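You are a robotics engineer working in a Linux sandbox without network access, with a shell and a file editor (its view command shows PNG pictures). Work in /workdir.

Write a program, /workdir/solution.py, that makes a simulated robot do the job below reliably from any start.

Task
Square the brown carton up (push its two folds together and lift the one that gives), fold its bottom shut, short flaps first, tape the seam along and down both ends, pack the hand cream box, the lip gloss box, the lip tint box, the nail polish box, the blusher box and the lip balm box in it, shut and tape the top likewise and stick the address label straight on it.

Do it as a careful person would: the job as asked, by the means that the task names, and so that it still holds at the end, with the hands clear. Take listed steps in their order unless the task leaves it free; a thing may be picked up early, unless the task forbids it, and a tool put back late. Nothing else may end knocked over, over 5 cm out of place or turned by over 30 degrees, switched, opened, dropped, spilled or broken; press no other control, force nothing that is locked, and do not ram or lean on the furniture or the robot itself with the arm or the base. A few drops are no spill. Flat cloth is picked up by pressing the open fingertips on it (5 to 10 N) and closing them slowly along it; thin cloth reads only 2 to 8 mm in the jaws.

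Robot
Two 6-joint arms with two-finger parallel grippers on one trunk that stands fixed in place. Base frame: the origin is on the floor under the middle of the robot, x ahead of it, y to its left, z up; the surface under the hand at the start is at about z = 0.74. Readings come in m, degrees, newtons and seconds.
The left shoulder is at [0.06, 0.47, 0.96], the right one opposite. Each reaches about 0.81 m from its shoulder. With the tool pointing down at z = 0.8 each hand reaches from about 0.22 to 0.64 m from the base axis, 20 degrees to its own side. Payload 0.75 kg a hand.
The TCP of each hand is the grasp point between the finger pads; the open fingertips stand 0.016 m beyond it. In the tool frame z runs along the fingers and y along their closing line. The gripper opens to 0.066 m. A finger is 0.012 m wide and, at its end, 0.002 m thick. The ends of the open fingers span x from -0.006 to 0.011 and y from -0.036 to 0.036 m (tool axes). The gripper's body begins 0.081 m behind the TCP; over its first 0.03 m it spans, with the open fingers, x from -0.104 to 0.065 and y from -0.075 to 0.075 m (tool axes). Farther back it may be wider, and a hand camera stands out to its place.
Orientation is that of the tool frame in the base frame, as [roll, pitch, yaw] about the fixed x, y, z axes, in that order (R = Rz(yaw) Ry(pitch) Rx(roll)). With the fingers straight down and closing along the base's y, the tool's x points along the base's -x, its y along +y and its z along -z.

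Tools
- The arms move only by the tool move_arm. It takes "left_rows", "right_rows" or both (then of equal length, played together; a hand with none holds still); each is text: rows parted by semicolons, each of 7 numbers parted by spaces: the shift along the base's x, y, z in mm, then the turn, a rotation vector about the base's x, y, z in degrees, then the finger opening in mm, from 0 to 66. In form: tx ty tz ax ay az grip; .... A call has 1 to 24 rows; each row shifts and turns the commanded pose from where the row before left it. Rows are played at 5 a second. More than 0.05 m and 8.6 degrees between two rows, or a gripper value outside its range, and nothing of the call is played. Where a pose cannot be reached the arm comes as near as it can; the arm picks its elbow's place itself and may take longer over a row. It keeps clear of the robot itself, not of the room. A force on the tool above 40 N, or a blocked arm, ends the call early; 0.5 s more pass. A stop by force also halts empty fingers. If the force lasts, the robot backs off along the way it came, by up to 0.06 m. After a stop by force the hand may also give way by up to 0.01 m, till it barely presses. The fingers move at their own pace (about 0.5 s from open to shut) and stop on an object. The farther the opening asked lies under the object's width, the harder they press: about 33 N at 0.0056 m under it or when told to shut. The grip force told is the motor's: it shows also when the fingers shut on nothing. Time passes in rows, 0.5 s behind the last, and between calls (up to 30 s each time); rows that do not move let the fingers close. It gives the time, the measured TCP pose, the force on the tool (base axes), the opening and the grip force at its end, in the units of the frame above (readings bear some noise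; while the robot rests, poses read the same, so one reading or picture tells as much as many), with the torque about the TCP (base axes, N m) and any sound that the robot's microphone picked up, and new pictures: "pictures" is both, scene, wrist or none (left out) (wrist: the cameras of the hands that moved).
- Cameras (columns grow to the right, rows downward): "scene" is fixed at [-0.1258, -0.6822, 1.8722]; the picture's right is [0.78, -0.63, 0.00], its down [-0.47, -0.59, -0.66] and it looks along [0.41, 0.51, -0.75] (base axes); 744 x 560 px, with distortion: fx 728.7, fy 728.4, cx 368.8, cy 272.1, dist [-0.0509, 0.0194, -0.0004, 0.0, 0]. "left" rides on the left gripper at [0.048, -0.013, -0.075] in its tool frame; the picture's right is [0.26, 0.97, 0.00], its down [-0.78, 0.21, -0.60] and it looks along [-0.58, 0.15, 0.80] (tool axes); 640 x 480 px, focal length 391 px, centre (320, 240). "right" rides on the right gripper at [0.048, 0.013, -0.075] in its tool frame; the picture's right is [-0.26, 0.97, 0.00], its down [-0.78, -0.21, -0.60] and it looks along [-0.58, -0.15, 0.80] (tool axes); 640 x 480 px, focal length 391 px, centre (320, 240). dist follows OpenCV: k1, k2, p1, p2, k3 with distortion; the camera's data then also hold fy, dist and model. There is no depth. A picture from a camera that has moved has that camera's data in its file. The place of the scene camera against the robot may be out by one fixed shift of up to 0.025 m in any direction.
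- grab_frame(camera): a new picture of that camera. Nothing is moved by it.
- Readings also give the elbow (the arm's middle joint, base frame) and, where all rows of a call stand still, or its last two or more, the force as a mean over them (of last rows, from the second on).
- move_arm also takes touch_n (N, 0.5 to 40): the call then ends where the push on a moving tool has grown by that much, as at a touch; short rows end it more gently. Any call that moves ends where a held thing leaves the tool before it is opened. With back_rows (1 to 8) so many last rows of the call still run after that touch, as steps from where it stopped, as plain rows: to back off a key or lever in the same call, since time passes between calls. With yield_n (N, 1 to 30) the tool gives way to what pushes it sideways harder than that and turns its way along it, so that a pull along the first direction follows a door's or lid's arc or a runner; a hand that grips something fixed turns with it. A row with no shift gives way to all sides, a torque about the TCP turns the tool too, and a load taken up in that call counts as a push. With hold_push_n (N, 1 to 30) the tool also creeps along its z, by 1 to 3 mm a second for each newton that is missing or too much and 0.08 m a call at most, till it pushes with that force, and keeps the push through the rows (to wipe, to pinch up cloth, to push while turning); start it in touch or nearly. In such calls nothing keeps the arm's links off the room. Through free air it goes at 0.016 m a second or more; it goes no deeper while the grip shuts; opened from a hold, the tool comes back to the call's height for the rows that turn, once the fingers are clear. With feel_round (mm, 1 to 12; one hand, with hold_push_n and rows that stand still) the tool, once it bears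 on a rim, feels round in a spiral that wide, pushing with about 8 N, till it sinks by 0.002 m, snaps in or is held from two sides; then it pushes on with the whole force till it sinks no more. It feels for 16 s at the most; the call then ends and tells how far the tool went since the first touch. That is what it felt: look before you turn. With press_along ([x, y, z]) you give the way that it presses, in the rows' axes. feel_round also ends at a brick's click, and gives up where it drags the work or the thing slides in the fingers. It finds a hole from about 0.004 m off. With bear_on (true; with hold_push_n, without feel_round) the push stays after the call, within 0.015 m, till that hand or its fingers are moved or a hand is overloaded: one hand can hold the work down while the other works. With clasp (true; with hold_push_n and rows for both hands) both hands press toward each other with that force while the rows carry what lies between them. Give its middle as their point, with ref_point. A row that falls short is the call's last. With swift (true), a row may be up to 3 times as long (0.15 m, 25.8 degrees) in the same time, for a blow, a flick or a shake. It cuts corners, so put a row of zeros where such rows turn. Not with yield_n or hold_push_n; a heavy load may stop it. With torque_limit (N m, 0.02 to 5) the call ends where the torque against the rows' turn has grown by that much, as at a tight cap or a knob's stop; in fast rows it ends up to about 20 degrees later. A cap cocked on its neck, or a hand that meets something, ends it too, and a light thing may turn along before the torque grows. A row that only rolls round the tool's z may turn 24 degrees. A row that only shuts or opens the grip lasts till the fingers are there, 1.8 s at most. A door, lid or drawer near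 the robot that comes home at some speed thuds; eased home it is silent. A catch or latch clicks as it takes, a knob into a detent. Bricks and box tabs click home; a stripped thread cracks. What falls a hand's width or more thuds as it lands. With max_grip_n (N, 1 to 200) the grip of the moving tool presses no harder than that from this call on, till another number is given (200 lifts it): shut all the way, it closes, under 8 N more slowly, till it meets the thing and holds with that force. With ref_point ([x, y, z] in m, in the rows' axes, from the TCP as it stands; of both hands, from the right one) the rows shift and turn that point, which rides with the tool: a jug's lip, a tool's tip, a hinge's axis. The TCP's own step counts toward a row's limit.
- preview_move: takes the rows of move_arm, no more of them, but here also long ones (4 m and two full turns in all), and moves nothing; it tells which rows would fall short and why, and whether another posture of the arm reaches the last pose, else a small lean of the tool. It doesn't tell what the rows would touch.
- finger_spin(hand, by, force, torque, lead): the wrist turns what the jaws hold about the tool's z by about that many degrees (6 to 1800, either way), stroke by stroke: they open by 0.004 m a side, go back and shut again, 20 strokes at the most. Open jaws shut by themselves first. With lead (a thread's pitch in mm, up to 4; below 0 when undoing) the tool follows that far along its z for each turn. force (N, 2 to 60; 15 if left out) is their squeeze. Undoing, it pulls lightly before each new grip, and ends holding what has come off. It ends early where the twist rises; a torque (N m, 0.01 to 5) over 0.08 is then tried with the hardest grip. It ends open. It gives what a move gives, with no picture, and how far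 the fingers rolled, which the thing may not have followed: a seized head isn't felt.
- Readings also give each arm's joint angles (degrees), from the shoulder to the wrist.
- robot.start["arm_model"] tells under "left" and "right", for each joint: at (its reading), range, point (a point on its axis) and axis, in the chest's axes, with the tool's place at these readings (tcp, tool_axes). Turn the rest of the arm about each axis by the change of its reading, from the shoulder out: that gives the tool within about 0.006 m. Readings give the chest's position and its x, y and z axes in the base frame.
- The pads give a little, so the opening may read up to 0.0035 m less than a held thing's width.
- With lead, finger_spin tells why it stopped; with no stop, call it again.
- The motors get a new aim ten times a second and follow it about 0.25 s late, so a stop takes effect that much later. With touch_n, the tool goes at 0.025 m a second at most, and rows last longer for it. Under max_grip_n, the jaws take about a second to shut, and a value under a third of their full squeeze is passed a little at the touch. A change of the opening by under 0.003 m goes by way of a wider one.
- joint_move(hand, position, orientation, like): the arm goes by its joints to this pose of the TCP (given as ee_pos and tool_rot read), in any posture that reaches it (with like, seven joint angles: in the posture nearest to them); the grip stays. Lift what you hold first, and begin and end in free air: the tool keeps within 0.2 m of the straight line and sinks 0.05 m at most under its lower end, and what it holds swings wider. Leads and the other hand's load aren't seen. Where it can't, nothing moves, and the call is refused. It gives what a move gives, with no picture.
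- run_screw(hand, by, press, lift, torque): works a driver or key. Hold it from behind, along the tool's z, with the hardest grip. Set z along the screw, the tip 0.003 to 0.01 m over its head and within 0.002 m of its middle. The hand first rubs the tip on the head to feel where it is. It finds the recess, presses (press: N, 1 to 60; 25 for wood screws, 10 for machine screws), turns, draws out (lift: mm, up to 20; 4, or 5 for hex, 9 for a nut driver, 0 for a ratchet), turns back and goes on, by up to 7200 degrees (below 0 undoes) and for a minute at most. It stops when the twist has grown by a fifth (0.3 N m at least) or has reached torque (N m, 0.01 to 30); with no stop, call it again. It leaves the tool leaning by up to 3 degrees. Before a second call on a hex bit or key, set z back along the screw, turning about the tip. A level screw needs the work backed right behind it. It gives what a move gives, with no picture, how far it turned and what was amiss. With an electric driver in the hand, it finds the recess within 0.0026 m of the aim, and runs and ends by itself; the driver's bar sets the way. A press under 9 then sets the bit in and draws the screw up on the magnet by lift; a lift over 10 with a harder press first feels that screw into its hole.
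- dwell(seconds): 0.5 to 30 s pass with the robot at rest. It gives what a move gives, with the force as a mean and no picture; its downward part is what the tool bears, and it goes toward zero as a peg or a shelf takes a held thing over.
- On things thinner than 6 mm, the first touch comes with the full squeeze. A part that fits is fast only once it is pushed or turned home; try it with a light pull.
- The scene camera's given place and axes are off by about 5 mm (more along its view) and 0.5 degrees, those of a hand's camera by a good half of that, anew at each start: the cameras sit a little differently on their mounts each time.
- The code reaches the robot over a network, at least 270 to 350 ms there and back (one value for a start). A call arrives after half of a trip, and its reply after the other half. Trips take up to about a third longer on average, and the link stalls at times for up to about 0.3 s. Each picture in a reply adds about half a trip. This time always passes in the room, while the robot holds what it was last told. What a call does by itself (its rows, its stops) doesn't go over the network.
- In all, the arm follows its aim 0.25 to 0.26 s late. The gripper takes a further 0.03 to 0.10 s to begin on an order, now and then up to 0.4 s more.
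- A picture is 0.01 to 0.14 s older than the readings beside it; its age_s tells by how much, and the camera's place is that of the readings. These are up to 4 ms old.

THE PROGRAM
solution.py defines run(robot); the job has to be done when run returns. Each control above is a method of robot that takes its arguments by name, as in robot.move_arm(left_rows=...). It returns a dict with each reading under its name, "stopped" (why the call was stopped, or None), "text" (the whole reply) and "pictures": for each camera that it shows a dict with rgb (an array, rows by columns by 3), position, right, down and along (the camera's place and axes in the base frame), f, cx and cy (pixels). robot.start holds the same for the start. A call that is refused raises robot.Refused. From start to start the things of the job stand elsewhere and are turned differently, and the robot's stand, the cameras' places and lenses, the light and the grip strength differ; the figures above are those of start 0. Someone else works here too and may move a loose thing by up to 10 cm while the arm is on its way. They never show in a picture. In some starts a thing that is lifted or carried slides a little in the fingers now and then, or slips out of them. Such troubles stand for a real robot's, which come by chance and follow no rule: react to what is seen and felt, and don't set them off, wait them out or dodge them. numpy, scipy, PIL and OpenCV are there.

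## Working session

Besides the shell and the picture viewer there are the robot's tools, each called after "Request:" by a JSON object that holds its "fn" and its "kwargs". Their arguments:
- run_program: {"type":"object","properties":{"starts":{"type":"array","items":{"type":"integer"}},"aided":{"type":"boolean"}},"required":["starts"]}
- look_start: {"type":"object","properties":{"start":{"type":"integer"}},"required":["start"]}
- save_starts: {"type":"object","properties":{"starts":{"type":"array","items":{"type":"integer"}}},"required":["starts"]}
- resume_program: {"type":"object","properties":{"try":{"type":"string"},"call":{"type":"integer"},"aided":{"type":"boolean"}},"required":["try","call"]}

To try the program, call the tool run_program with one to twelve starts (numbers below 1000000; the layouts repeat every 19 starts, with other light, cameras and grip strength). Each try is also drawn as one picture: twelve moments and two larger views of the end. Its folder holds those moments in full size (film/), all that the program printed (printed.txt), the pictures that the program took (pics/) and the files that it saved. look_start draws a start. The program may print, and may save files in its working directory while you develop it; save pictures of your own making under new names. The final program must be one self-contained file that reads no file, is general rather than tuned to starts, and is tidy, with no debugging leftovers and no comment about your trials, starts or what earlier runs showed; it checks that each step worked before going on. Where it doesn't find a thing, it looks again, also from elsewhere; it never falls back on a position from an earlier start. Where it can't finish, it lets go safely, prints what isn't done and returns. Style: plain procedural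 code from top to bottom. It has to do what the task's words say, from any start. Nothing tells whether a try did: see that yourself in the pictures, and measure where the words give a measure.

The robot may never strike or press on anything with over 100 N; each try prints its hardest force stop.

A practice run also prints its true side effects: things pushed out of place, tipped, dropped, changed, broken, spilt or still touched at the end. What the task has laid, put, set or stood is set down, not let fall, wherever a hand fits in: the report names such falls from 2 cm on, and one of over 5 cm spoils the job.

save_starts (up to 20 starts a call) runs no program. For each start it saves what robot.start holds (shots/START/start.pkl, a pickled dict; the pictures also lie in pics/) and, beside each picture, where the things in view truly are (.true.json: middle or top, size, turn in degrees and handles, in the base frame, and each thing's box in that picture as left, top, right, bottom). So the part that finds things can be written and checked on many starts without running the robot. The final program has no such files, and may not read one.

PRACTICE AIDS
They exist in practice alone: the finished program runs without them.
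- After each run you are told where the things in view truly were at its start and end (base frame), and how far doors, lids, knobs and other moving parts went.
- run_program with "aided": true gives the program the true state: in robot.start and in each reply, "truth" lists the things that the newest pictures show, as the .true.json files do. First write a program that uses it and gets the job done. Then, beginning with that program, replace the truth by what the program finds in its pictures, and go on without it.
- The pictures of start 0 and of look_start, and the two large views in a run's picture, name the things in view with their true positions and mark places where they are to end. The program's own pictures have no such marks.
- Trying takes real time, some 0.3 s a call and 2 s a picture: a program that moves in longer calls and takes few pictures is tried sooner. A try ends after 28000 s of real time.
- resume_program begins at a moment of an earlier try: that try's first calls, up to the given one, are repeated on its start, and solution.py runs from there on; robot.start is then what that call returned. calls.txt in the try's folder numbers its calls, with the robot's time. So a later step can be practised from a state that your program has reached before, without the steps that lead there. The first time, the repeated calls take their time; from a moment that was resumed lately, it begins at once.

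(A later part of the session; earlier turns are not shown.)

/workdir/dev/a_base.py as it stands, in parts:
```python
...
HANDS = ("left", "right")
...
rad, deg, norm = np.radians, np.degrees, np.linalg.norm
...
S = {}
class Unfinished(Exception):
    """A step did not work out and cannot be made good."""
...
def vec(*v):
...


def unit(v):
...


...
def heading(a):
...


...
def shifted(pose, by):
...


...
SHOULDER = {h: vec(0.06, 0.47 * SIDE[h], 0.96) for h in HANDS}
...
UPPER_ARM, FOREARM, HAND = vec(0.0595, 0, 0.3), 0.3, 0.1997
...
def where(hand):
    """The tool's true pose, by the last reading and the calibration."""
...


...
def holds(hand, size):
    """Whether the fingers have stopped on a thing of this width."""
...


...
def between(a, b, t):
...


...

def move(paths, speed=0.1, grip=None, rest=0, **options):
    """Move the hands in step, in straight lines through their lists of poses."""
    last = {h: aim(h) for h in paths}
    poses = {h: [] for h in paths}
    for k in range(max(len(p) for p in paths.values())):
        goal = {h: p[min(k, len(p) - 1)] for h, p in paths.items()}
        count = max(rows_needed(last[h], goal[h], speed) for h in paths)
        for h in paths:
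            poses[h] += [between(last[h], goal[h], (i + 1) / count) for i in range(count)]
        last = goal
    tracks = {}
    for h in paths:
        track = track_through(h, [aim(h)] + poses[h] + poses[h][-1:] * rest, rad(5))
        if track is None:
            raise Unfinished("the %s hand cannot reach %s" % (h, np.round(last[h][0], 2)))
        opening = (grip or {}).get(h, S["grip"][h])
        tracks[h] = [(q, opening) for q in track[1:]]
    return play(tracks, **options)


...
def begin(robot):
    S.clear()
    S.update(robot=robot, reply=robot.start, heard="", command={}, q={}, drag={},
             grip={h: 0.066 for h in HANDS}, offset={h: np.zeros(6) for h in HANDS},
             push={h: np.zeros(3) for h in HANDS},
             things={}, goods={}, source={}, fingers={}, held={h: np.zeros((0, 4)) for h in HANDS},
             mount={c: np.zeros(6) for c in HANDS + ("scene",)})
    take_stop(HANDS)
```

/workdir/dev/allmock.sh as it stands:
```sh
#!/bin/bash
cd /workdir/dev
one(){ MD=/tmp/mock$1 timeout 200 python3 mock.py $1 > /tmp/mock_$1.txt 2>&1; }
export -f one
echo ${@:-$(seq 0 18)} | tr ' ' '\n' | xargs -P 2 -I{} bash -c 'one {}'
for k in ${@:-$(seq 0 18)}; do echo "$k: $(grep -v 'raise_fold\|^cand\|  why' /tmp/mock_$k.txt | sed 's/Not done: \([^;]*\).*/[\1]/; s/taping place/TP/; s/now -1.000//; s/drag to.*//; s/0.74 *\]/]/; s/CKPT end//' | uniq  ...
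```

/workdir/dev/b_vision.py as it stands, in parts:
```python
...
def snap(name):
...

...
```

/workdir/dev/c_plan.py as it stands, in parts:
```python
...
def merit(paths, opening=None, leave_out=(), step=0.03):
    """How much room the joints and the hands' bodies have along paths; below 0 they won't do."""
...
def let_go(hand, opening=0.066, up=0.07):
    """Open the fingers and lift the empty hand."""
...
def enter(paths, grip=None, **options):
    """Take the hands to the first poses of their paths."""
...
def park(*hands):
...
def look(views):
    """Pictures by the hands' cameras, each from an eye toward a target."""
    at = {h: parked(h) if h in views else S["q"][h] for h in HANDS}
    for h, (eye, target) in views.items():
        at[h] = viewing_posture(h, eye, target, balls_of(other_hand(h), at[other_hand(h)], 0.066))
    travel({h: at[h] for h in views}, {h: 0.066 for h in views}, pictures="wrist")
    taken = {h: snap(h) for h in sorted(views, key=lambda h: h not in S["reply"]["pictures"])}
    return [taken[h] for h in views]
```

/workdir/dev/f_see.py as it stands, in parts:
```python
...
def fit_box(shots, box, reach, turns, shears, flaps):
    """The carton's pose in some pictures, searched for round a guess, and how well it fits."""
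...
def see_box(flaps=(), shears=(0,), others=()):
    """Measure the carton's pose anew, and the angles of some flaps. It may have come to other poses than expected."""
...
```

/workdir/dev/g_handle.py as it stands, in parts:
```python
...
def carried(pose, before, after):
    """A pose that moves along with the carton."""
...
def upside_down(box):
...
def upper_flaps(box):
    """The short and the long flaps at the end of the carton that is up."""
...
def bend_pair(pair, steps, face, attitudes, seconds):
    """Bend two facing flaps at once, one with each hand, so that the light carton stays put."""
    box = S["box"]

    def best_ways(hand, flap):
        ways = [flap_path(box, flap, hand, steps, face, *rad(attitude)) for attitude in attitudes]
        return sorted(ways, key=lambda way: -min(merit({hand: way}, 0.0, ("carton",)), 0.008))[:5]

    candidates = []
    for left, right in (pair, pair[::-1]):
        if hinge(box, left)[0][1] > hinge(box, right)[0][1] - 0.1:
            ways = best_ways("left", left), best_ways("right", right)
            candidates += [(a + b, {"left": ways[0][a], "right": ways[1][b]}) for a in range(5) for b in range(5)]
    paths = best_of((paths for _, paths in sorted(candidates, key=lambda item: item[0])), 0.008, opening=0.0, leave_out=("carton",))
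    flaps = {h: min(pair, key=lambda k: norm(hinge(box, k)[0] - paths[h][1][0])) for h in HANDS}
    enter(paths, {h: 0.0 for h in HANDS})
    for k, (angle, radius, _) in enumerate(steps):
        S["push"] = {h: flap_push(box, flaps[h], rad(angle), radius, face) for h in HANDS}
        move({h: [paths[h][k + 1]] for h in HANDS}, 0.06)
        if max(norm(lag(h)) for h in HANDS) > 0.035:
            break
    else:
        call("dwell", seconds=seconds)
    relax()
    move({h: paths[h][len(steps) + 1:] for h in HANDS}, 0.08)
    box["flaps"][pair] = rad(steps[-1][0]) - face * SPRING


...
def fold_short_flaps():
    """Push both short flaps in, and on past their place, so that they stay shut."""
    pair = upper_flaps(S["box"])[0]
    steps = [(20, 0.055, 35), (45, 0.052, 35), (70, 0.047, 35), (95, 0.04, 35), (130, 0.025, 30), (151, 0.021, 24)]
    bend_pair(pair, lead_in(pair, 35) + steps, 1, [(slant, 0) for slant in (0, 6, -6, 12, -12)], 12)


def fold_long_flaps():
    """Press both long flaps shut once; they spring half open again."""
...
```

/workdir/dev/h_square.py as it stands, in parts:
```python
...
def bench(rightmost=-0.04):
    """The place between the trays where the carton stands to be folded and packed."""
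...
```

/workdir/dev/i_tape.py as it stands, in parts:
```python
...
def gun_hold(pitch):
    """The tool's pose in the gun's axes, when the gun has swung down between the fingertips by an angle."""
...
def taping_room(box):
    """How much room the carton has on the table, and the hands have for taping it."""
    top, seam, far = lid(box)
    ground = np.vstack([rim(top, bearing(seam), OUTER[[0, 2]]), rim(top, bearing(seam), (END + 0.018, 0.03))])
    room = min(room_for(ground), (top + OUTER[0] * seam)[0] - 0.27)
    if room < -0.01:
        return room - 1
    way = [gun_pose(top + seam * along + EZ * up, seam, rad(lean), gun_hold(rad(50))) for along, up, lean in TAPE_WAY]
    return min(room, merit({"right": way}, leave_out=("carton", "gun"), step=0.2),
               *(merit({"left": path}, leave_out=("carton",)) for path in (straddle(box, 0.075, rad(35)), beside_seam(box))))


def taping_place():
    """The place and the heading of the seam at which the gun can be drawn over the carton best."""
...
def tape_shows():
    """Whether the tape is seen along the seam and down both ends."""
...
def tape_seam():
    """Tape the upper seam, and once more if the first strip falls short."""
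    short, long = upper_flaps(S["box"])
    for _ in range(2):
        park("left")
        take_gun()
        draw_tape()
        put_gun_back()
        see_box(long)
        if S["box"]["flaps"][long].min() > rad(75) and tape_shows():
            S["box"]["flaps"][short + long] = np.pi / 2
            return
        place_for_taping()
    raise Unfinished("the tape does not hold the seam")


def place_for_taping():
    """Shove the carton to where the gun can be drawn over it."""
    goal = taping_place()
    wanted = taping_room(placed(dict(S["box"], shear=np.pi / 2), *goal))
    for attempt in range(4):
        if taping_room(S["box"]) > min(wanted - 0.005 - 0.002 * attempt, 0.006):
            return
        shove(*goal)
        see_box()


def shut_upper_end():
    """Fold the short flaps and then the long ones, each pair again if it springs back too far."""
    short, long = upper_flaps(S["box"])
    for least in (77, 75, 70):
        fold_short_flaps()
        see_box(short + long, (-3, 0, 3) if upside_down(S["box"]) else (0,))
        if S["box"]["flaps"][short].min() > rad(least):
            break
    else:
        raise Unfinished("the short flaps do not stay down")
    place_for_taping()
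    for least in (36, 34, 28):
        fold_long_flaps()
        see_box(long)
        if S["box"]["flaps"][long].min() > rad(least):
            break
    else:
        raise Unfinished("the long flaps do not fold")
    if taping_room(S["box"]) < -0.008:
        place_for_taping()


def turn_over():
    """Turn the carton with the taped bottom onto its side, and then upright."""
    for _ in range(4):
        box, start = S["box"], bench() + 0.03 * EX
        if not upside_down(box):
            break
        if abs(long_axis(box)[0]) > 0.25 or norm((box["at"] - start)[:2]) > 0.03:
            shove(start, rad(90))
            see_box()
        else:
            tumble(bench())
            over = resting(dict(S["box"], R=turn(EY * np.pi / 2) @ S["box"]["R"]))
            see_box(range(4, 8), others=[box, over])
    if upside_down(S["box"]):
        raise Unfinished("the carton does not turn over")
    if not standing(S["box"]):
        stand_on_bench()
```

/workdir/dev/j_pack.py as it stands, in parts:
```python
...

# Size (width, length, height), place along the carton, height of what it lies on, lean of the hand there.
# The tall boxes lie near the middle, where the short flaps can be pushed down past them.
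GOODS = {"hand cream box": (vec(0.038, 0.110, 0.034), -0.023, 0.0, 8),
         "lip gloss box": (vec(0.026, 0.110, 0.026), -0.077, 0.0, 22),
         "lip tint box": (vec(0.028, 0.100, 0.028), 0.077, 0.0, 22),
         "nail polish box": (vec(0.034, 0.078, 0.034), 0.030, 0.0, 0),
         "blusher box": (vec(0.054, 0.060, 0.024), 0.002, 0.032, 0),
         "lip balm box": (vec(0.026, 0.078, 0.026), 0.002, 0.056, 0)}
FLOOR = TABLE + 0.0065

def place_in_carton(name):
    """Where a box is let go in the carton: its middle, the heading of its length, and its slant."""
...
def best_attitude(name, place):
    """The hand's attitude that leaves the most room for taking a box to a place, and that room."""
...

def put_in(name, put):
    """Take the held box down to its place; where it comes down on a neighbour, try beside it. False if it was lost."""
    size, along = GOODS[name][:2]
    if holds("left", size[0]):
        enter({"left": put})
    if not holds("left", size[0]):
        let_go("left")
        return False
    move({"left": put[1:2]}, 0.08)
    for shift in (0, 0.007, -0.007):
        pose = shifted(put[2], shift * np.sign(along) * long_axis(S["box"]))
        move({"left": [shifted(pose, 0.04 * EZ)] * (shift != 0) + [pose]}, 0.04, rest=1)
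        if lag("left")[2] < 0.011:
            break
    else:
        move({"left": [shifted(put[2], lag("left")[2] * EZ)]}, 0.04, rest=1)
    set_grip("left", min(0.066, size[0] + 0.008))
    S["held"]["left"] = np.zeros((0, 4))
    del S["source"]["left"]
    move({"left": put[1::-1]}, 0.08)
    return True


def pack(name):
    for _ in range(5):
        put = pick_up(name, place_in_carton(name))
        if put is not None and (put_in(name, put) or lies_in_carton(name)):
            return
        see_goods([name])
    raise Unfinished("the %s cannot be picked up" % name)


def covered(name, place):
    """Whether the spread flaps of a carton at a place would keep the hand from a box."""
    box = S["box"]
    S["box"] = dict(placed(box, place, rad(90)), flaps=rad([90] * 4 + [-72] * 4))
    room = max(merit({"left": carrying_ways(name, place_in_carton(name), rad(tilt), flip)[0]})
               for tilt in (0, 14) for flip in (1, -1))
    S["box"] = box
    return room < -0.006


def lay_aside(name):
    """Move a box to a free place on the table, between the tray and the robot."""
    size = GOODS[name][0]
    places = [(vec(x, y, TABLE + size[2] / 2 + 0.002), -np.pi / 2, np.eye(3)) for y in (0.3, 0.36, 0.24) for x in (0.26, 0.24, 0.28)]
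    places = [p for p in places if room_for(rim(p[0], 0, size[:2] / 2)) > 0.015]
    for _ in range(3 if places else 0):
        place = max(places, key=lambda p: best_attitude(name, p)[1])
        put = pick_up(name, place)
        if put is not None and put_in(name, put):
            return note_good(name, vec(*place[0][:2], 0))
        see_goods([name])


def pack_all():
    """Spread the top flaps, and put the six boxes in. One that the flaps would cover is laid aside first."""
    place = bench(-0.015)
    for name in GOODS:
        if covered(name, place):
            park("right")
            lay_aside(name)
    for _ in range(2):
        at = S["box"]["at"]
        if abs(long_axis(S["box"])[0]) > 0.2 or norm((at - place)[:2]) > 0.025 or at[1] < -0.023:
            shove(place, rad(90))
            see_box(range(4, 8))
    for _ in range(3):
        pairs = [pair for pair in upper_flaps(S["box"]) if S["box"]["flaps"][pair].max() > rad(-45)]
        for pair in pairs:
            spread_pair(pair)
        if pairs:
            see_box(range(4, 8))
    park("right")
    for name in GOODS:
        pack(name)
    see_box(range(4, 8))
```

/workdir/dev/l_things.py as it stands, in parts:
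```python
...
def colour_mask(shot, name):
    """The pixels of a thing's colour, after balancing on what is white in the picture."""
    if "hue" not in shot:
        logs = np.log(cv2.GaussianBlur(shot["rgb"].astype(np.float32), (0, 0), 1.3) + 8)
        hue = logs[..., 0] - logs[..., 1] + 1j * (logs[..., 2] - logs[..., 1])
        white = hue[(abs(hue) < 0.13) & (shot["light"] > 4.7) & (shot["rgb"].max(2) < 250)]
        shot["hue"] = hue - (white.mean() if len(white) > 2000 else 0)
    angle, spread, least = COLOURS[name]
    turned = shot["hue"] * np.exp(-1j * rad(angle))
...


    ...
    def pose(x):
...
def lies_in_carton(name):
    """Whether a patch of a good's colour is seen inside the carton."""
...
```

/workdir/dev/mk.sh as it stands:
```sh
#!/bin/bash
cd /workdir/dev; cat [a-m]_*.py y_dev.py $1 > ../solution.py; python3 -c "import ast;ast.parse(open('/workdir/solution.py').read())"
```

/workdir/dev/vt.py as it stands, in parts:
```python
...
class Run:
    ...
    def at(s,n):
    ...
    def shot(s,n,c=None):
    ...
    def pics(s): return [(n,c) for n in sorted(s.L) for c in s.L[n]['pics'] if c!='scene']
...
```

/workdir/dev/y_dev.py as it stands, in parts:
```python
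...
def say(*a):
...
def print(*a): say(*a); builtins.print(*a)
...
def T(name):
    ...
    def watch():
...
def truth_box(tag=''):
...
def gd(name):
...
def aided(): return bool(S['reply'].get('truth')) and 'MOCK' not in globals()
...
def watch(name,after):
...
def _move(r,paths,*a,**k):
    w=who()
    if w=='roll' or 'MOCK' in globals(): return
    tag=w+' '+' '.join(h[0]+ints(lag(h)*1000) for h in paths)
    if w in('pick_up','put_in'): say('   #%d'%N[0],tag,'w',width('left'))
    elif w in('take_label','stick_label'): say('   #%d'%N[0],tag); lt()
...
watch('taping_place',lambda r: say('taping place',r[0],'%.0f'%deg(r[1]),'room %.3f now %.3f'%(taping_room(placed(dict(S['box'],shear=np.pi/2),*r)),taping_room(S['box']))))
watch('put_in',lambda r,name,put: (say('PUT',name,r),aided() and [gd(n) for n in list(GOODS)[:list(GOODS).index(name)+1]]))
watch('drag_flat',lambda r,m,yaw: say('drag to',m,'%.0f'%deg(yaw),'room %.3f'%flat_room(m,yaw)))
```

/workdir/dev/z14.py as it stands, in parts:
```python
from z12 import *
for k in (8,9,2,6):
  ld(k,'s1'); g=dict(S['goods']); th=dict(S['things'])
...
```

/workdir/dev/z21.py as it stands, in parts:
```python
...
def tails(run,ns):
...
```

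View /tmp/m.png

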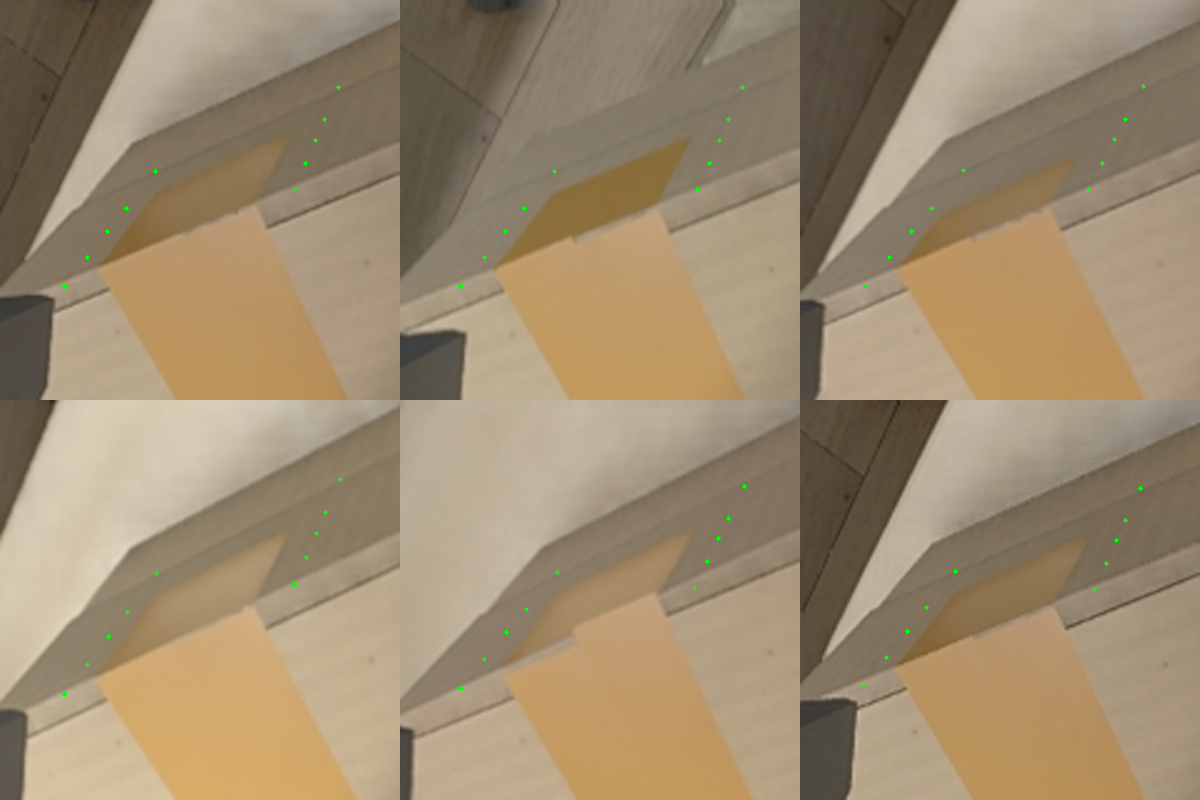

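```bash
cd /workdir/dev; cat > z23.py <<'E'
from vt import *
def hue_of(shot):
    logs=np.log(cv2.GaussianBlur(shot["rgb"].astype(np.float32),(0,0),1.3)+8); return logs[...,0]-logs[...,1]+1j*(logs[...,2]-logs[...,1]),logs
def est(shot,p):
    hue,logs=hue_of(shot); low=np.where((shot['rgb'].max(2)<250)&(abs(hue)<0.4),logs.min(2),0); w=hue[low>=np.percentile(low,p)]; return np.median(w.real)+1j*np.median(w.imag)
def c(z): return '%3.0f,%3.0f'%(z.real*100,z.imag*100)
for s in (19,20,23,25,27,28,32,35):
    r=Run('056_start%d'%s); o=[]
    for n,cam in r.pics():
        if 14<n<24:
            r.at(n); shot=r.shot(n,cam); hue,logs=hue_of(shot)
            white = hue[(abs(hue) < 0.13) & (shot["light"] > 4.7) & (shot["rgb"].max(2) < 250)]
            if len(o)<4 and (cam=='left' or len(o)<1): o.append('%s old %s p97 %s p90 %s'%(cam[0],c(white.mean() if len(white)>2000 else 0j),c(est(shot,97)),c(est(shot,90))))
    print(s,' | '.join(o[:3]))
E
python3 z23.py
```

```text
19 r old   1,  1 p97   1,  1 p90   1,  1 | l old   1, -0 p97   0,  1 p90   0,  1 | l old   1, -0 p97   0,  1 p90   1,  1
20 r old   2, -3 p97   2, -3 p90   2, -3 | l old  -1, -2 p97  -2, -1 p90  -2, -2 | l old  -1, -2 p97  -2, -1 p90  -2, -1
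23 r old  -3,  4 p97  -3,  4 p90  -3,  4 | l old   1,  1 p97   2,  1 p90   1,  1 | l old   2,  0 p97   0,  1 p90   1,  1
25 r old  -5,  1 p97  -5,  2 p90  -5,  2 | l old   0, -3 p97   1, -2 p90   1, -3 | l old   0, -2 p97  -0, -1 p90   0, -2
27 r old   2, -4 p97   2, -5 p90   2, -5 | l old   2, -2 p97   1, -1 p90   1, -1 | l old   2, -2 p97   2, -1 p90   2, -1
28 r old   3, -3 p97   2, -2 p90   2, -2 | l old   6, -5 p97   5, -4 p90   6, -5 | l old   6, -4 p97   5, -4 p90   6, -4
32 r old   0,  2 p97  -0,  2 p90   0,  2 | l old  -5, -8 p97 -16, 10 p90 -16, 10 | l old  -6, -8 p97 -16, 13 p90 -16, 13
35 r old   2, -4 p97   1, -3 p90   1, -3 | l old   2, -3 p97   1, -3 p90   2, -3 | l old   2, -3 p97   2, -2 p90   2, -3
```

```bash
cd /workdir/dev; python3 - <<'E'
def sub(f,a,b,n=1):
    s=open(f).read(); assert a in s,(f,a); open(f,'w').write(s.replace(a,b))
sub('l_things.py','''        white = hue[(abs(hue) < 0.13) & (shot["light"] > 4.7) & (shot["rgb"].max(2) < 250)]
        shot["hue"] = hue - (white.mean() if len(white) > 2000 else 0)
''','''        pale = np.where((abs(hue) < 0.4) & (shot["rgb"].max(2) < 250), logs.min(2), 0)
        white, whites = hue[pale >= np.percentile(pale, 93)], S["whites"][shot["name"]]
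        whites.append((np.median(white.real), np.median(white.imag)))
        shot["hue"] = hue - complex(*np.median(whites, 0))
''')
sub('l_things.py','after balancing on what is white in the picture','after balancing on what has been palest in this camera\'s pictures')
sub('a_base.py','fingers={}, held','fingers={}, whites={h: [] for h in HANDS},\n             held')
sub('a_base.py','''def move(paths,''','''def within_reach(hand, pose):
    """A pose that is just out of reach, drawn in toward the shoulder."""
    arm = pose[0] - HAND * pose[1][:, 2] - SHOULDER[hand]
    return shifted(pose, -unit(arm) * np.clip(norm(arm) - 0.598, 0, 0.012))


def move(paths,''')
sub('a_base.py','poses[h] += [between(last[h], goal[h], (i + 1) / count) for i in range(count)]','poses[h] += [within_reach(h, between(last[h], goal[h], (i + 1) / count)) for i in range(count)]')
sub('i_tape.py','gun_hold(rad(50))) for along','gun_hold(rad(51))) for along')
sub('i_tape.py','''        see_box(long)
        if S["box"]["flaps"][long].min() > rad(75) and tape_shows():
            S["box"]["flaps"][short + long] = np.pi / 2
            return
        place_for_taping()''','''        S["box"]["flaps"][short + long] = np.pi / 2
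        see_box()
        if tape_shows():
            return
        see_box(long)
        place_for_taping()''')
sub('i_tape.py','see_box(range(4, 8), others=[box, over])','see_box(others=[box, over])')
s=open('i_tape.py').read(); a=s.index('def shut_upper_end'); b=s.index('def turn_over')
s=s[:a]+'''def shut_upper_end():
    """Fold the short flaps and then the long ones, each pair again if it springs back too far.

    A short flap that stands up a little would jam the long ones."""
    short, long = upper_flaps(S["box"])
    for least in (80, 80, 77, 77, 74, 70):
        flaps = S["box"]["flaps"]
        if flaps[short].min() < rad(least) and flaps[long].max() < rad(25):
            fold_short_flaps()
            see_box(short + long, (-3, 0, 3) if upside_down(S["box"]) else (0,))
        if S["box"]["flaps"][short].min() > rad(least) or S["box"]["flaps"][long].max() > rad(25):
            place_for_taping()
            fold_long_flaps()
            see_box(long)
            if S["box"]["flaps"][long].min() > rad(least - 44):
                return place_for_taping(-0.004)
            see_box(short)
    raise Unfinished("the flaps do not stay down")


'''+s[b:]
open('i_tape.py','w').write(s)
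sub('i_tape.py','''def place_for_taping():
    """Shove the carton to where the gun can be drawn over it."""
    goal = taping_place()''','''def place_for_taping(enough=0.006):
    """Shove the carton to where the gun can be drawn over it, unless it has enough room already."""
    if taping_room(S["box"]) > enough:
        return
    goal = taping_place()''')
sub('i_tape.py','0.002 * attempt, 0.006)','0.002 * attempt, enough)')
sub('g_handle.py','(95, 0.04, 35), (130, 0.025, 30), (151, 0.021, 24)]','(95, 0.04, 33), (122, 0.034, 26), (140, 0.033, 21), (156, 0.027, 20)]')
sub('g_handle.py','for h in HANDS) > 0.035:','for h in HANDS) > 0.026:')
s=open('j_pack.py').read(); a=s.index('# Size (width'); b=s.index('FLOOR =')
s=s[:a]+'''# Size (width, length, height), place along the carton, height of what it lies on, lean of the hand there.
# The stack stands in the middle, between the inner flaps, where the upper ones can be pushed down past it.
GOODS = {"hand cream box": (vec(0.038, 0.110, 0.034), 0.002, -0.003, 5),
         "lip gloss box": (vec(0.026, 0.110, 0.026), -0.077, 0.0, 22),
         "lip tint box": (vec(0.028, 0.100, 0.028), -0.042, 0.0, 10),
         "nail polish box": (vec(0.034, 0.078, 0.034), 0.050, 0.0, 10),
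         "blusher box": (vec(0.054, 0.060, 0.024), 0.0, 0.030, 3),
         "lip balm box": (vec(0.026, 0.078, 0.026), 0.0, 0.054, 3)}
'''+s[b:]
open('j_pack.py','w').write(s)
E
./mk.sh x40.py; sed -i 's/for k in (8,9,2,6)/for k in (8,9,2)/; s/in ((0.385,-0.04).*/in ((0.385,-0.045),(0.385,-0.03),(0.385,-0.015)):/' z14.py; python3 z14.py
```

```text
8 ['[508 230 762]', '[508 305 758]', '[368 155 759]', '[508 155 762]', '[368 230 757]', '[368 305 758]'] [438 230 746] -90.0 [ 0.385 -0.04   0.74 ]
   0.385 -0.045 room 0.057 ['41 8/7 =8', '48 -5/14 =-5', '-12 0/14 =-14', '18 6/14 =6', '26 13/14 =13', '47 23/28 =17']
   0.385 -0.03 room 0.042 ['36 14/7 =14', '48 6/7 =6', '-8 3/7 =-9', '9 9/7 =0', '11 19/14 =11', '47 27/21 =18']
   0.385 -0.015 room 0.027 ['34 15/0 =15', '48 7/0 =7', '-12 10/7 =-12', '1 15/7 =1', '-2 24/14 =-2', '47 32/21 =24']
9 ['[385 383 762]', '[310 382 758]', '[462 244 759]', '[460 384 762]', '[387 243 757]', '[312 242 758]'] [386 313 746] 1.0 [ 0.385 -0.015  0.74 ]
   0.385 -0.045 room 0.104 ['54 8/7 =8', '35 -5/14 =-5', '51 0/14 =0', '61 6/14 =6', '53 13/14 =13', '43 23/28 =23']
   0.385 -0.03 room 0.089 ['54 14/7 =14', '35 6/7 =6', '51 3/7 =3', '61 9/7 =9', '46 19/14 =19', '37 27/21 =24']
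   0.385 -0.015 room 0.074 ['54 15/0 =15', '35 7/0 =7', '51 10/7 =10', '61 15/7 =15', '39 24/14 =22', '33 32/21 =25']
2 ['[518 300 762]', '[516 375 758]', '[380 221 759]', '[520 225 762]', '[378 296 757]', '[376 371 758]'] [448 298 746] -88.0 [ 0.385 -0.     0.74 ]
   0.385 -0.045 room 0.112 ['46 8/7 =8', '51 -5/14 =-5', '18 0/14 =0', '42 6/14 =6', '49 13/14 =13', '43 23/28 =11']
   0.385 -0.03 room 0.105 ['46 14/7 =14', '51 6/7 =6', '4 3/7 =3', '37 9/7 =9', '49 19/14 =19', '43 27/21 =17']
   0.385 -0.015 room 0.090 ['46 15/0 =14', '51 7/0 =6', '-8 10/7 =-8', '37 15/7 =15', '49 24/14 =21', '43 32/21 =23']
```

```bash
cd /workdir/dev; python3 - <<'E'
def sub(f,a,b,n=1):
    s=open(f).read(); assert a in s,(f,a); open(f,'w').write(s.replace(a,b))
s=open('j_pack.py').read(); a=s.index('def put_in'); b=s.index('    for shift in (0, 0.007')
s=s[:a]+'''def bring(name, put):
    """Take the held box to the start of its way down. False if it was lost."""
    if holds("left", GOODS[name][0][0]):
        enter({"left": put}, pictures="wrist")
    if holds("left", GOODS[name][0][0]):
        return True
    let_go("left")
    return False


def set_down(name, put):
    """Lower the held box to its place and let it go; where it comes down on a neighbour, try beside it."""
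    size, along = GOODS[name][:2]
    move({"left": put[1:2]}, 0.08)
'''+s[b:]
s=s.replace('''    move({"left": put[1::-1]}, 0.08)
    return True
''','''    move({"left": put[1::-1]}, 0.08)


def follow_carton(put):
    """The way down, after measuring the carton's place anew from just above it."""
    before = S["box"]
    score, S["box"] = fit_box([snap("left")], before, 0.014, (-3, 0, 3), (0,), ())
    if score > 0.3:
        return [carried(pose, before, S["box"]) for pose in put]
    S["box"] = before
    see_box()
    park("right")
    put = [carried(pose, before, S["box"]) for pose in put]
    enter({"left": put})
    return put
''')
s=s.replace('''        if put is not None and (put_in(name, put) or lies_in_carton(name)):
            return
''','''        if put is not None:
            if bring(name, put):
                return set_down(name, follow_carton(put))
            if lies_in_carton(name):
                return
''')
s=s.replace('''        if put is not None and put_in(name, put):
''','''        if put is not None and bring(name, put):
            set_down(name, put)
''')
a=s.index('    room = max(merit({"left": carrying_ways'); b=s.index('    S["box"] = box\n')
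s=s[:a]+'    _, room = best_attitude(name, place_in_carton(name))\n'+s[b:]
s=s.replace('room < -0.006','room < -0.005').replace('bench(-0.015)','bench(-0.025)').replace('at[1] < -0.023','at[1] < -0.033')
open('j_pack.py','w').write(s)
sub('c_plan.py','{h: 0.066 for h in views}, pictures','{h: 0.066 for h in views if h not in S["source"]}, pictures')
sub('y_dev.py',"('pick_up','put_in')","('pick_up','set_down')")
sub('y_dev.py',"""watch('put_in',lambda r,name,put: (say('PUT',name,r),aided() and [gd(n) for n in list(GOODS)[:list(GOODS).index(name)+1]]))""","""watch('set_down',lambda r,name,put: say('PUT',name,inside()))
def inside():
    c=T('brown carton inside'); o=[]
    if not c: return
    y=rad(c['yaw']); s=heading(y)[:2]*np.sign(np.sin(y)); f=vec(s[1],-s[0])
    for n in GOODS:
        t=T(n)
        if t:
            d=vec(*t['centre'][:2])-c['top'][:2]
            if norm(d)<0.13: o.append('%s %d,%d,%d y%d t%d'%(n.split()[-2],d@s*1000,d@f*1000,t['foot_top_z'][0]*1000-746,(t['yaw']-c['yaw']+90)%180-90,t['tilt']))
    return '; '.join(o)
watch('follow_carton',lambda r,put: aided() and truth_box('   true'))""")
E
grep -n "LOG.append" y_dev.py | head -1; grep -n "def holds\|def width" mock_stubs.txt; ./mk.sh x40.py; GAMMA=52 ./allmock.sh
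```

```text
10:    LOG.append(dict(n=N[0],name=name,args=a,r={k:v for k,v in r.items() if k!='pictures'},pics={c:{k:v for k,v in p.items() if k!='rgb'} for c,p in (r.get('pictures') or {}).items()},
15:def holds(*a): return True
19:def width(h): return 0.022
0:  TP [ 0.385 -0.018 ] 150 room 0.026 TP [ 0.385 -0.006 ] 150 room 0.026 call 411 t 1060.7 
1:  TP [ 0.385 -0.018 ] 150 room 0.026 TP [ 0.385 -0.006 ] 150 room 0.026 call 409 t 1053.7 
2: TP [ 0.385 -0.018 ] 150 room 0.026 TP [ 0.385 -0.006 ] 150 room 0.026 call 405 t 1023.3 
3:  TP [ 0.385 -0.018 ] 150 room 0.026 TP [ 0.385 -0.006 ] 150 room 0.026 call 391 t 1000.7 
4:  TP [ 0.385 -0.018 ] 150 room 0.026 TP [ 0.385 -0.006 ] 150 room 0.026 call 405 t 1043.1 
5:  TP [ 0.385 -0.018 ] 150 room 0.026 TP [ 0.385 -0.006 ] 150 room 0.026 call 405 t 1035.3 
6:  TP [ 0.37 -0.006 ] 158 room 0.004 TP [0.415 0.018 ] 150 room 0.016 best clasp 18 0.004 call 409 t 1053.5 
7:  TP [ 0.385 -0.018 ] 150 room 0.026 TP [ 0.385 -0.006 ] 150 room 0.026 call 406 t 1039.8 
8:  TP [ 0.385 -0.018 ] 150 room 0.018 call 417 t 1066.0 
9:  TP [ 0.385 -0.018 ] 150 room 0.026 TP [ 0.385 -0.006 ] 150 room 0.026 call 402 t 1046.4 
10:  TP [ 0.385 -0.018 ] 150 room 0.018 call 425 t 1099.9 
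11:  TP [ 0.385 -0.018 ] 150 room 0.026 TP [ 0.385 -0.006 ] 150 room 0.026 call 392 t 1003.4 
12:  TP [ 0.385 -0.018 ] 150 room 0.017 TP [ 0.385 -0.006 ] 150 room 0.026 call 395 t 1021.3 
13:  TP [ 0.37 -0.006 ] 158 room 0.004 TP [0.415 0.018 ] 150 room 0.016 best clasp 18 0.004 call 419 t 1073.7 
14:  TP [ 0.385 -0.018 ] 150 room 0.026 TP [ 0.385 -0.006 ] 150 room 0.026 call 393 t 1001.9 
15:  TP [ 0.385 -0.018 ] 150 room 0.026 TP [ 0.385 -0.006 ] 150 room 0.026 call 406 t 1041.8 
16:  TP [ 0.4 -0.006 ] 150 room 0.004 TP [0.4 0.006 ] 150 room 0.016 call 400 t 1024.2 
17:  TP [ 0.385 -0.018 ] 150 room 0.026 TP [ 0.385 -0.006 ] 150 room 0.026 call 393 t 1001.3 
18:  TP [ 0.385 -0.018 ] 150 room 0.026 TP [ 0.385 -0.006 ] 150 room 0.026 call 393 t 998.5 
```

```bash
cd /workdir/dev; sed -i 's/gun_hold(rad(51))/gun_hold(rad(50))/' i_tape.py; ./mk.sh x40.py; GAMMA=52 ./allmock.sh 6 13 16 8
```

```text
6:  TP [0.37 0.006 ] 150 room 0.005 TP [0.385 0.018 ] 150 room 0.017 call 391 t 1006.1 
13:  TP [0.37 0.006 ] 150 room 0.005 TP [0.385 0.018 ] 150 room 0.017 call 401 t 1027.6 
16:  TP [0.37 0.006 ] 150 room 0.005 TP [0.385 0.018 ] 150 room 0.017 call 391 t 1001.5 
8:  TP [ 0.385 -0.018 ] 150 room 0.018 call 417 t 1066.0 
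```

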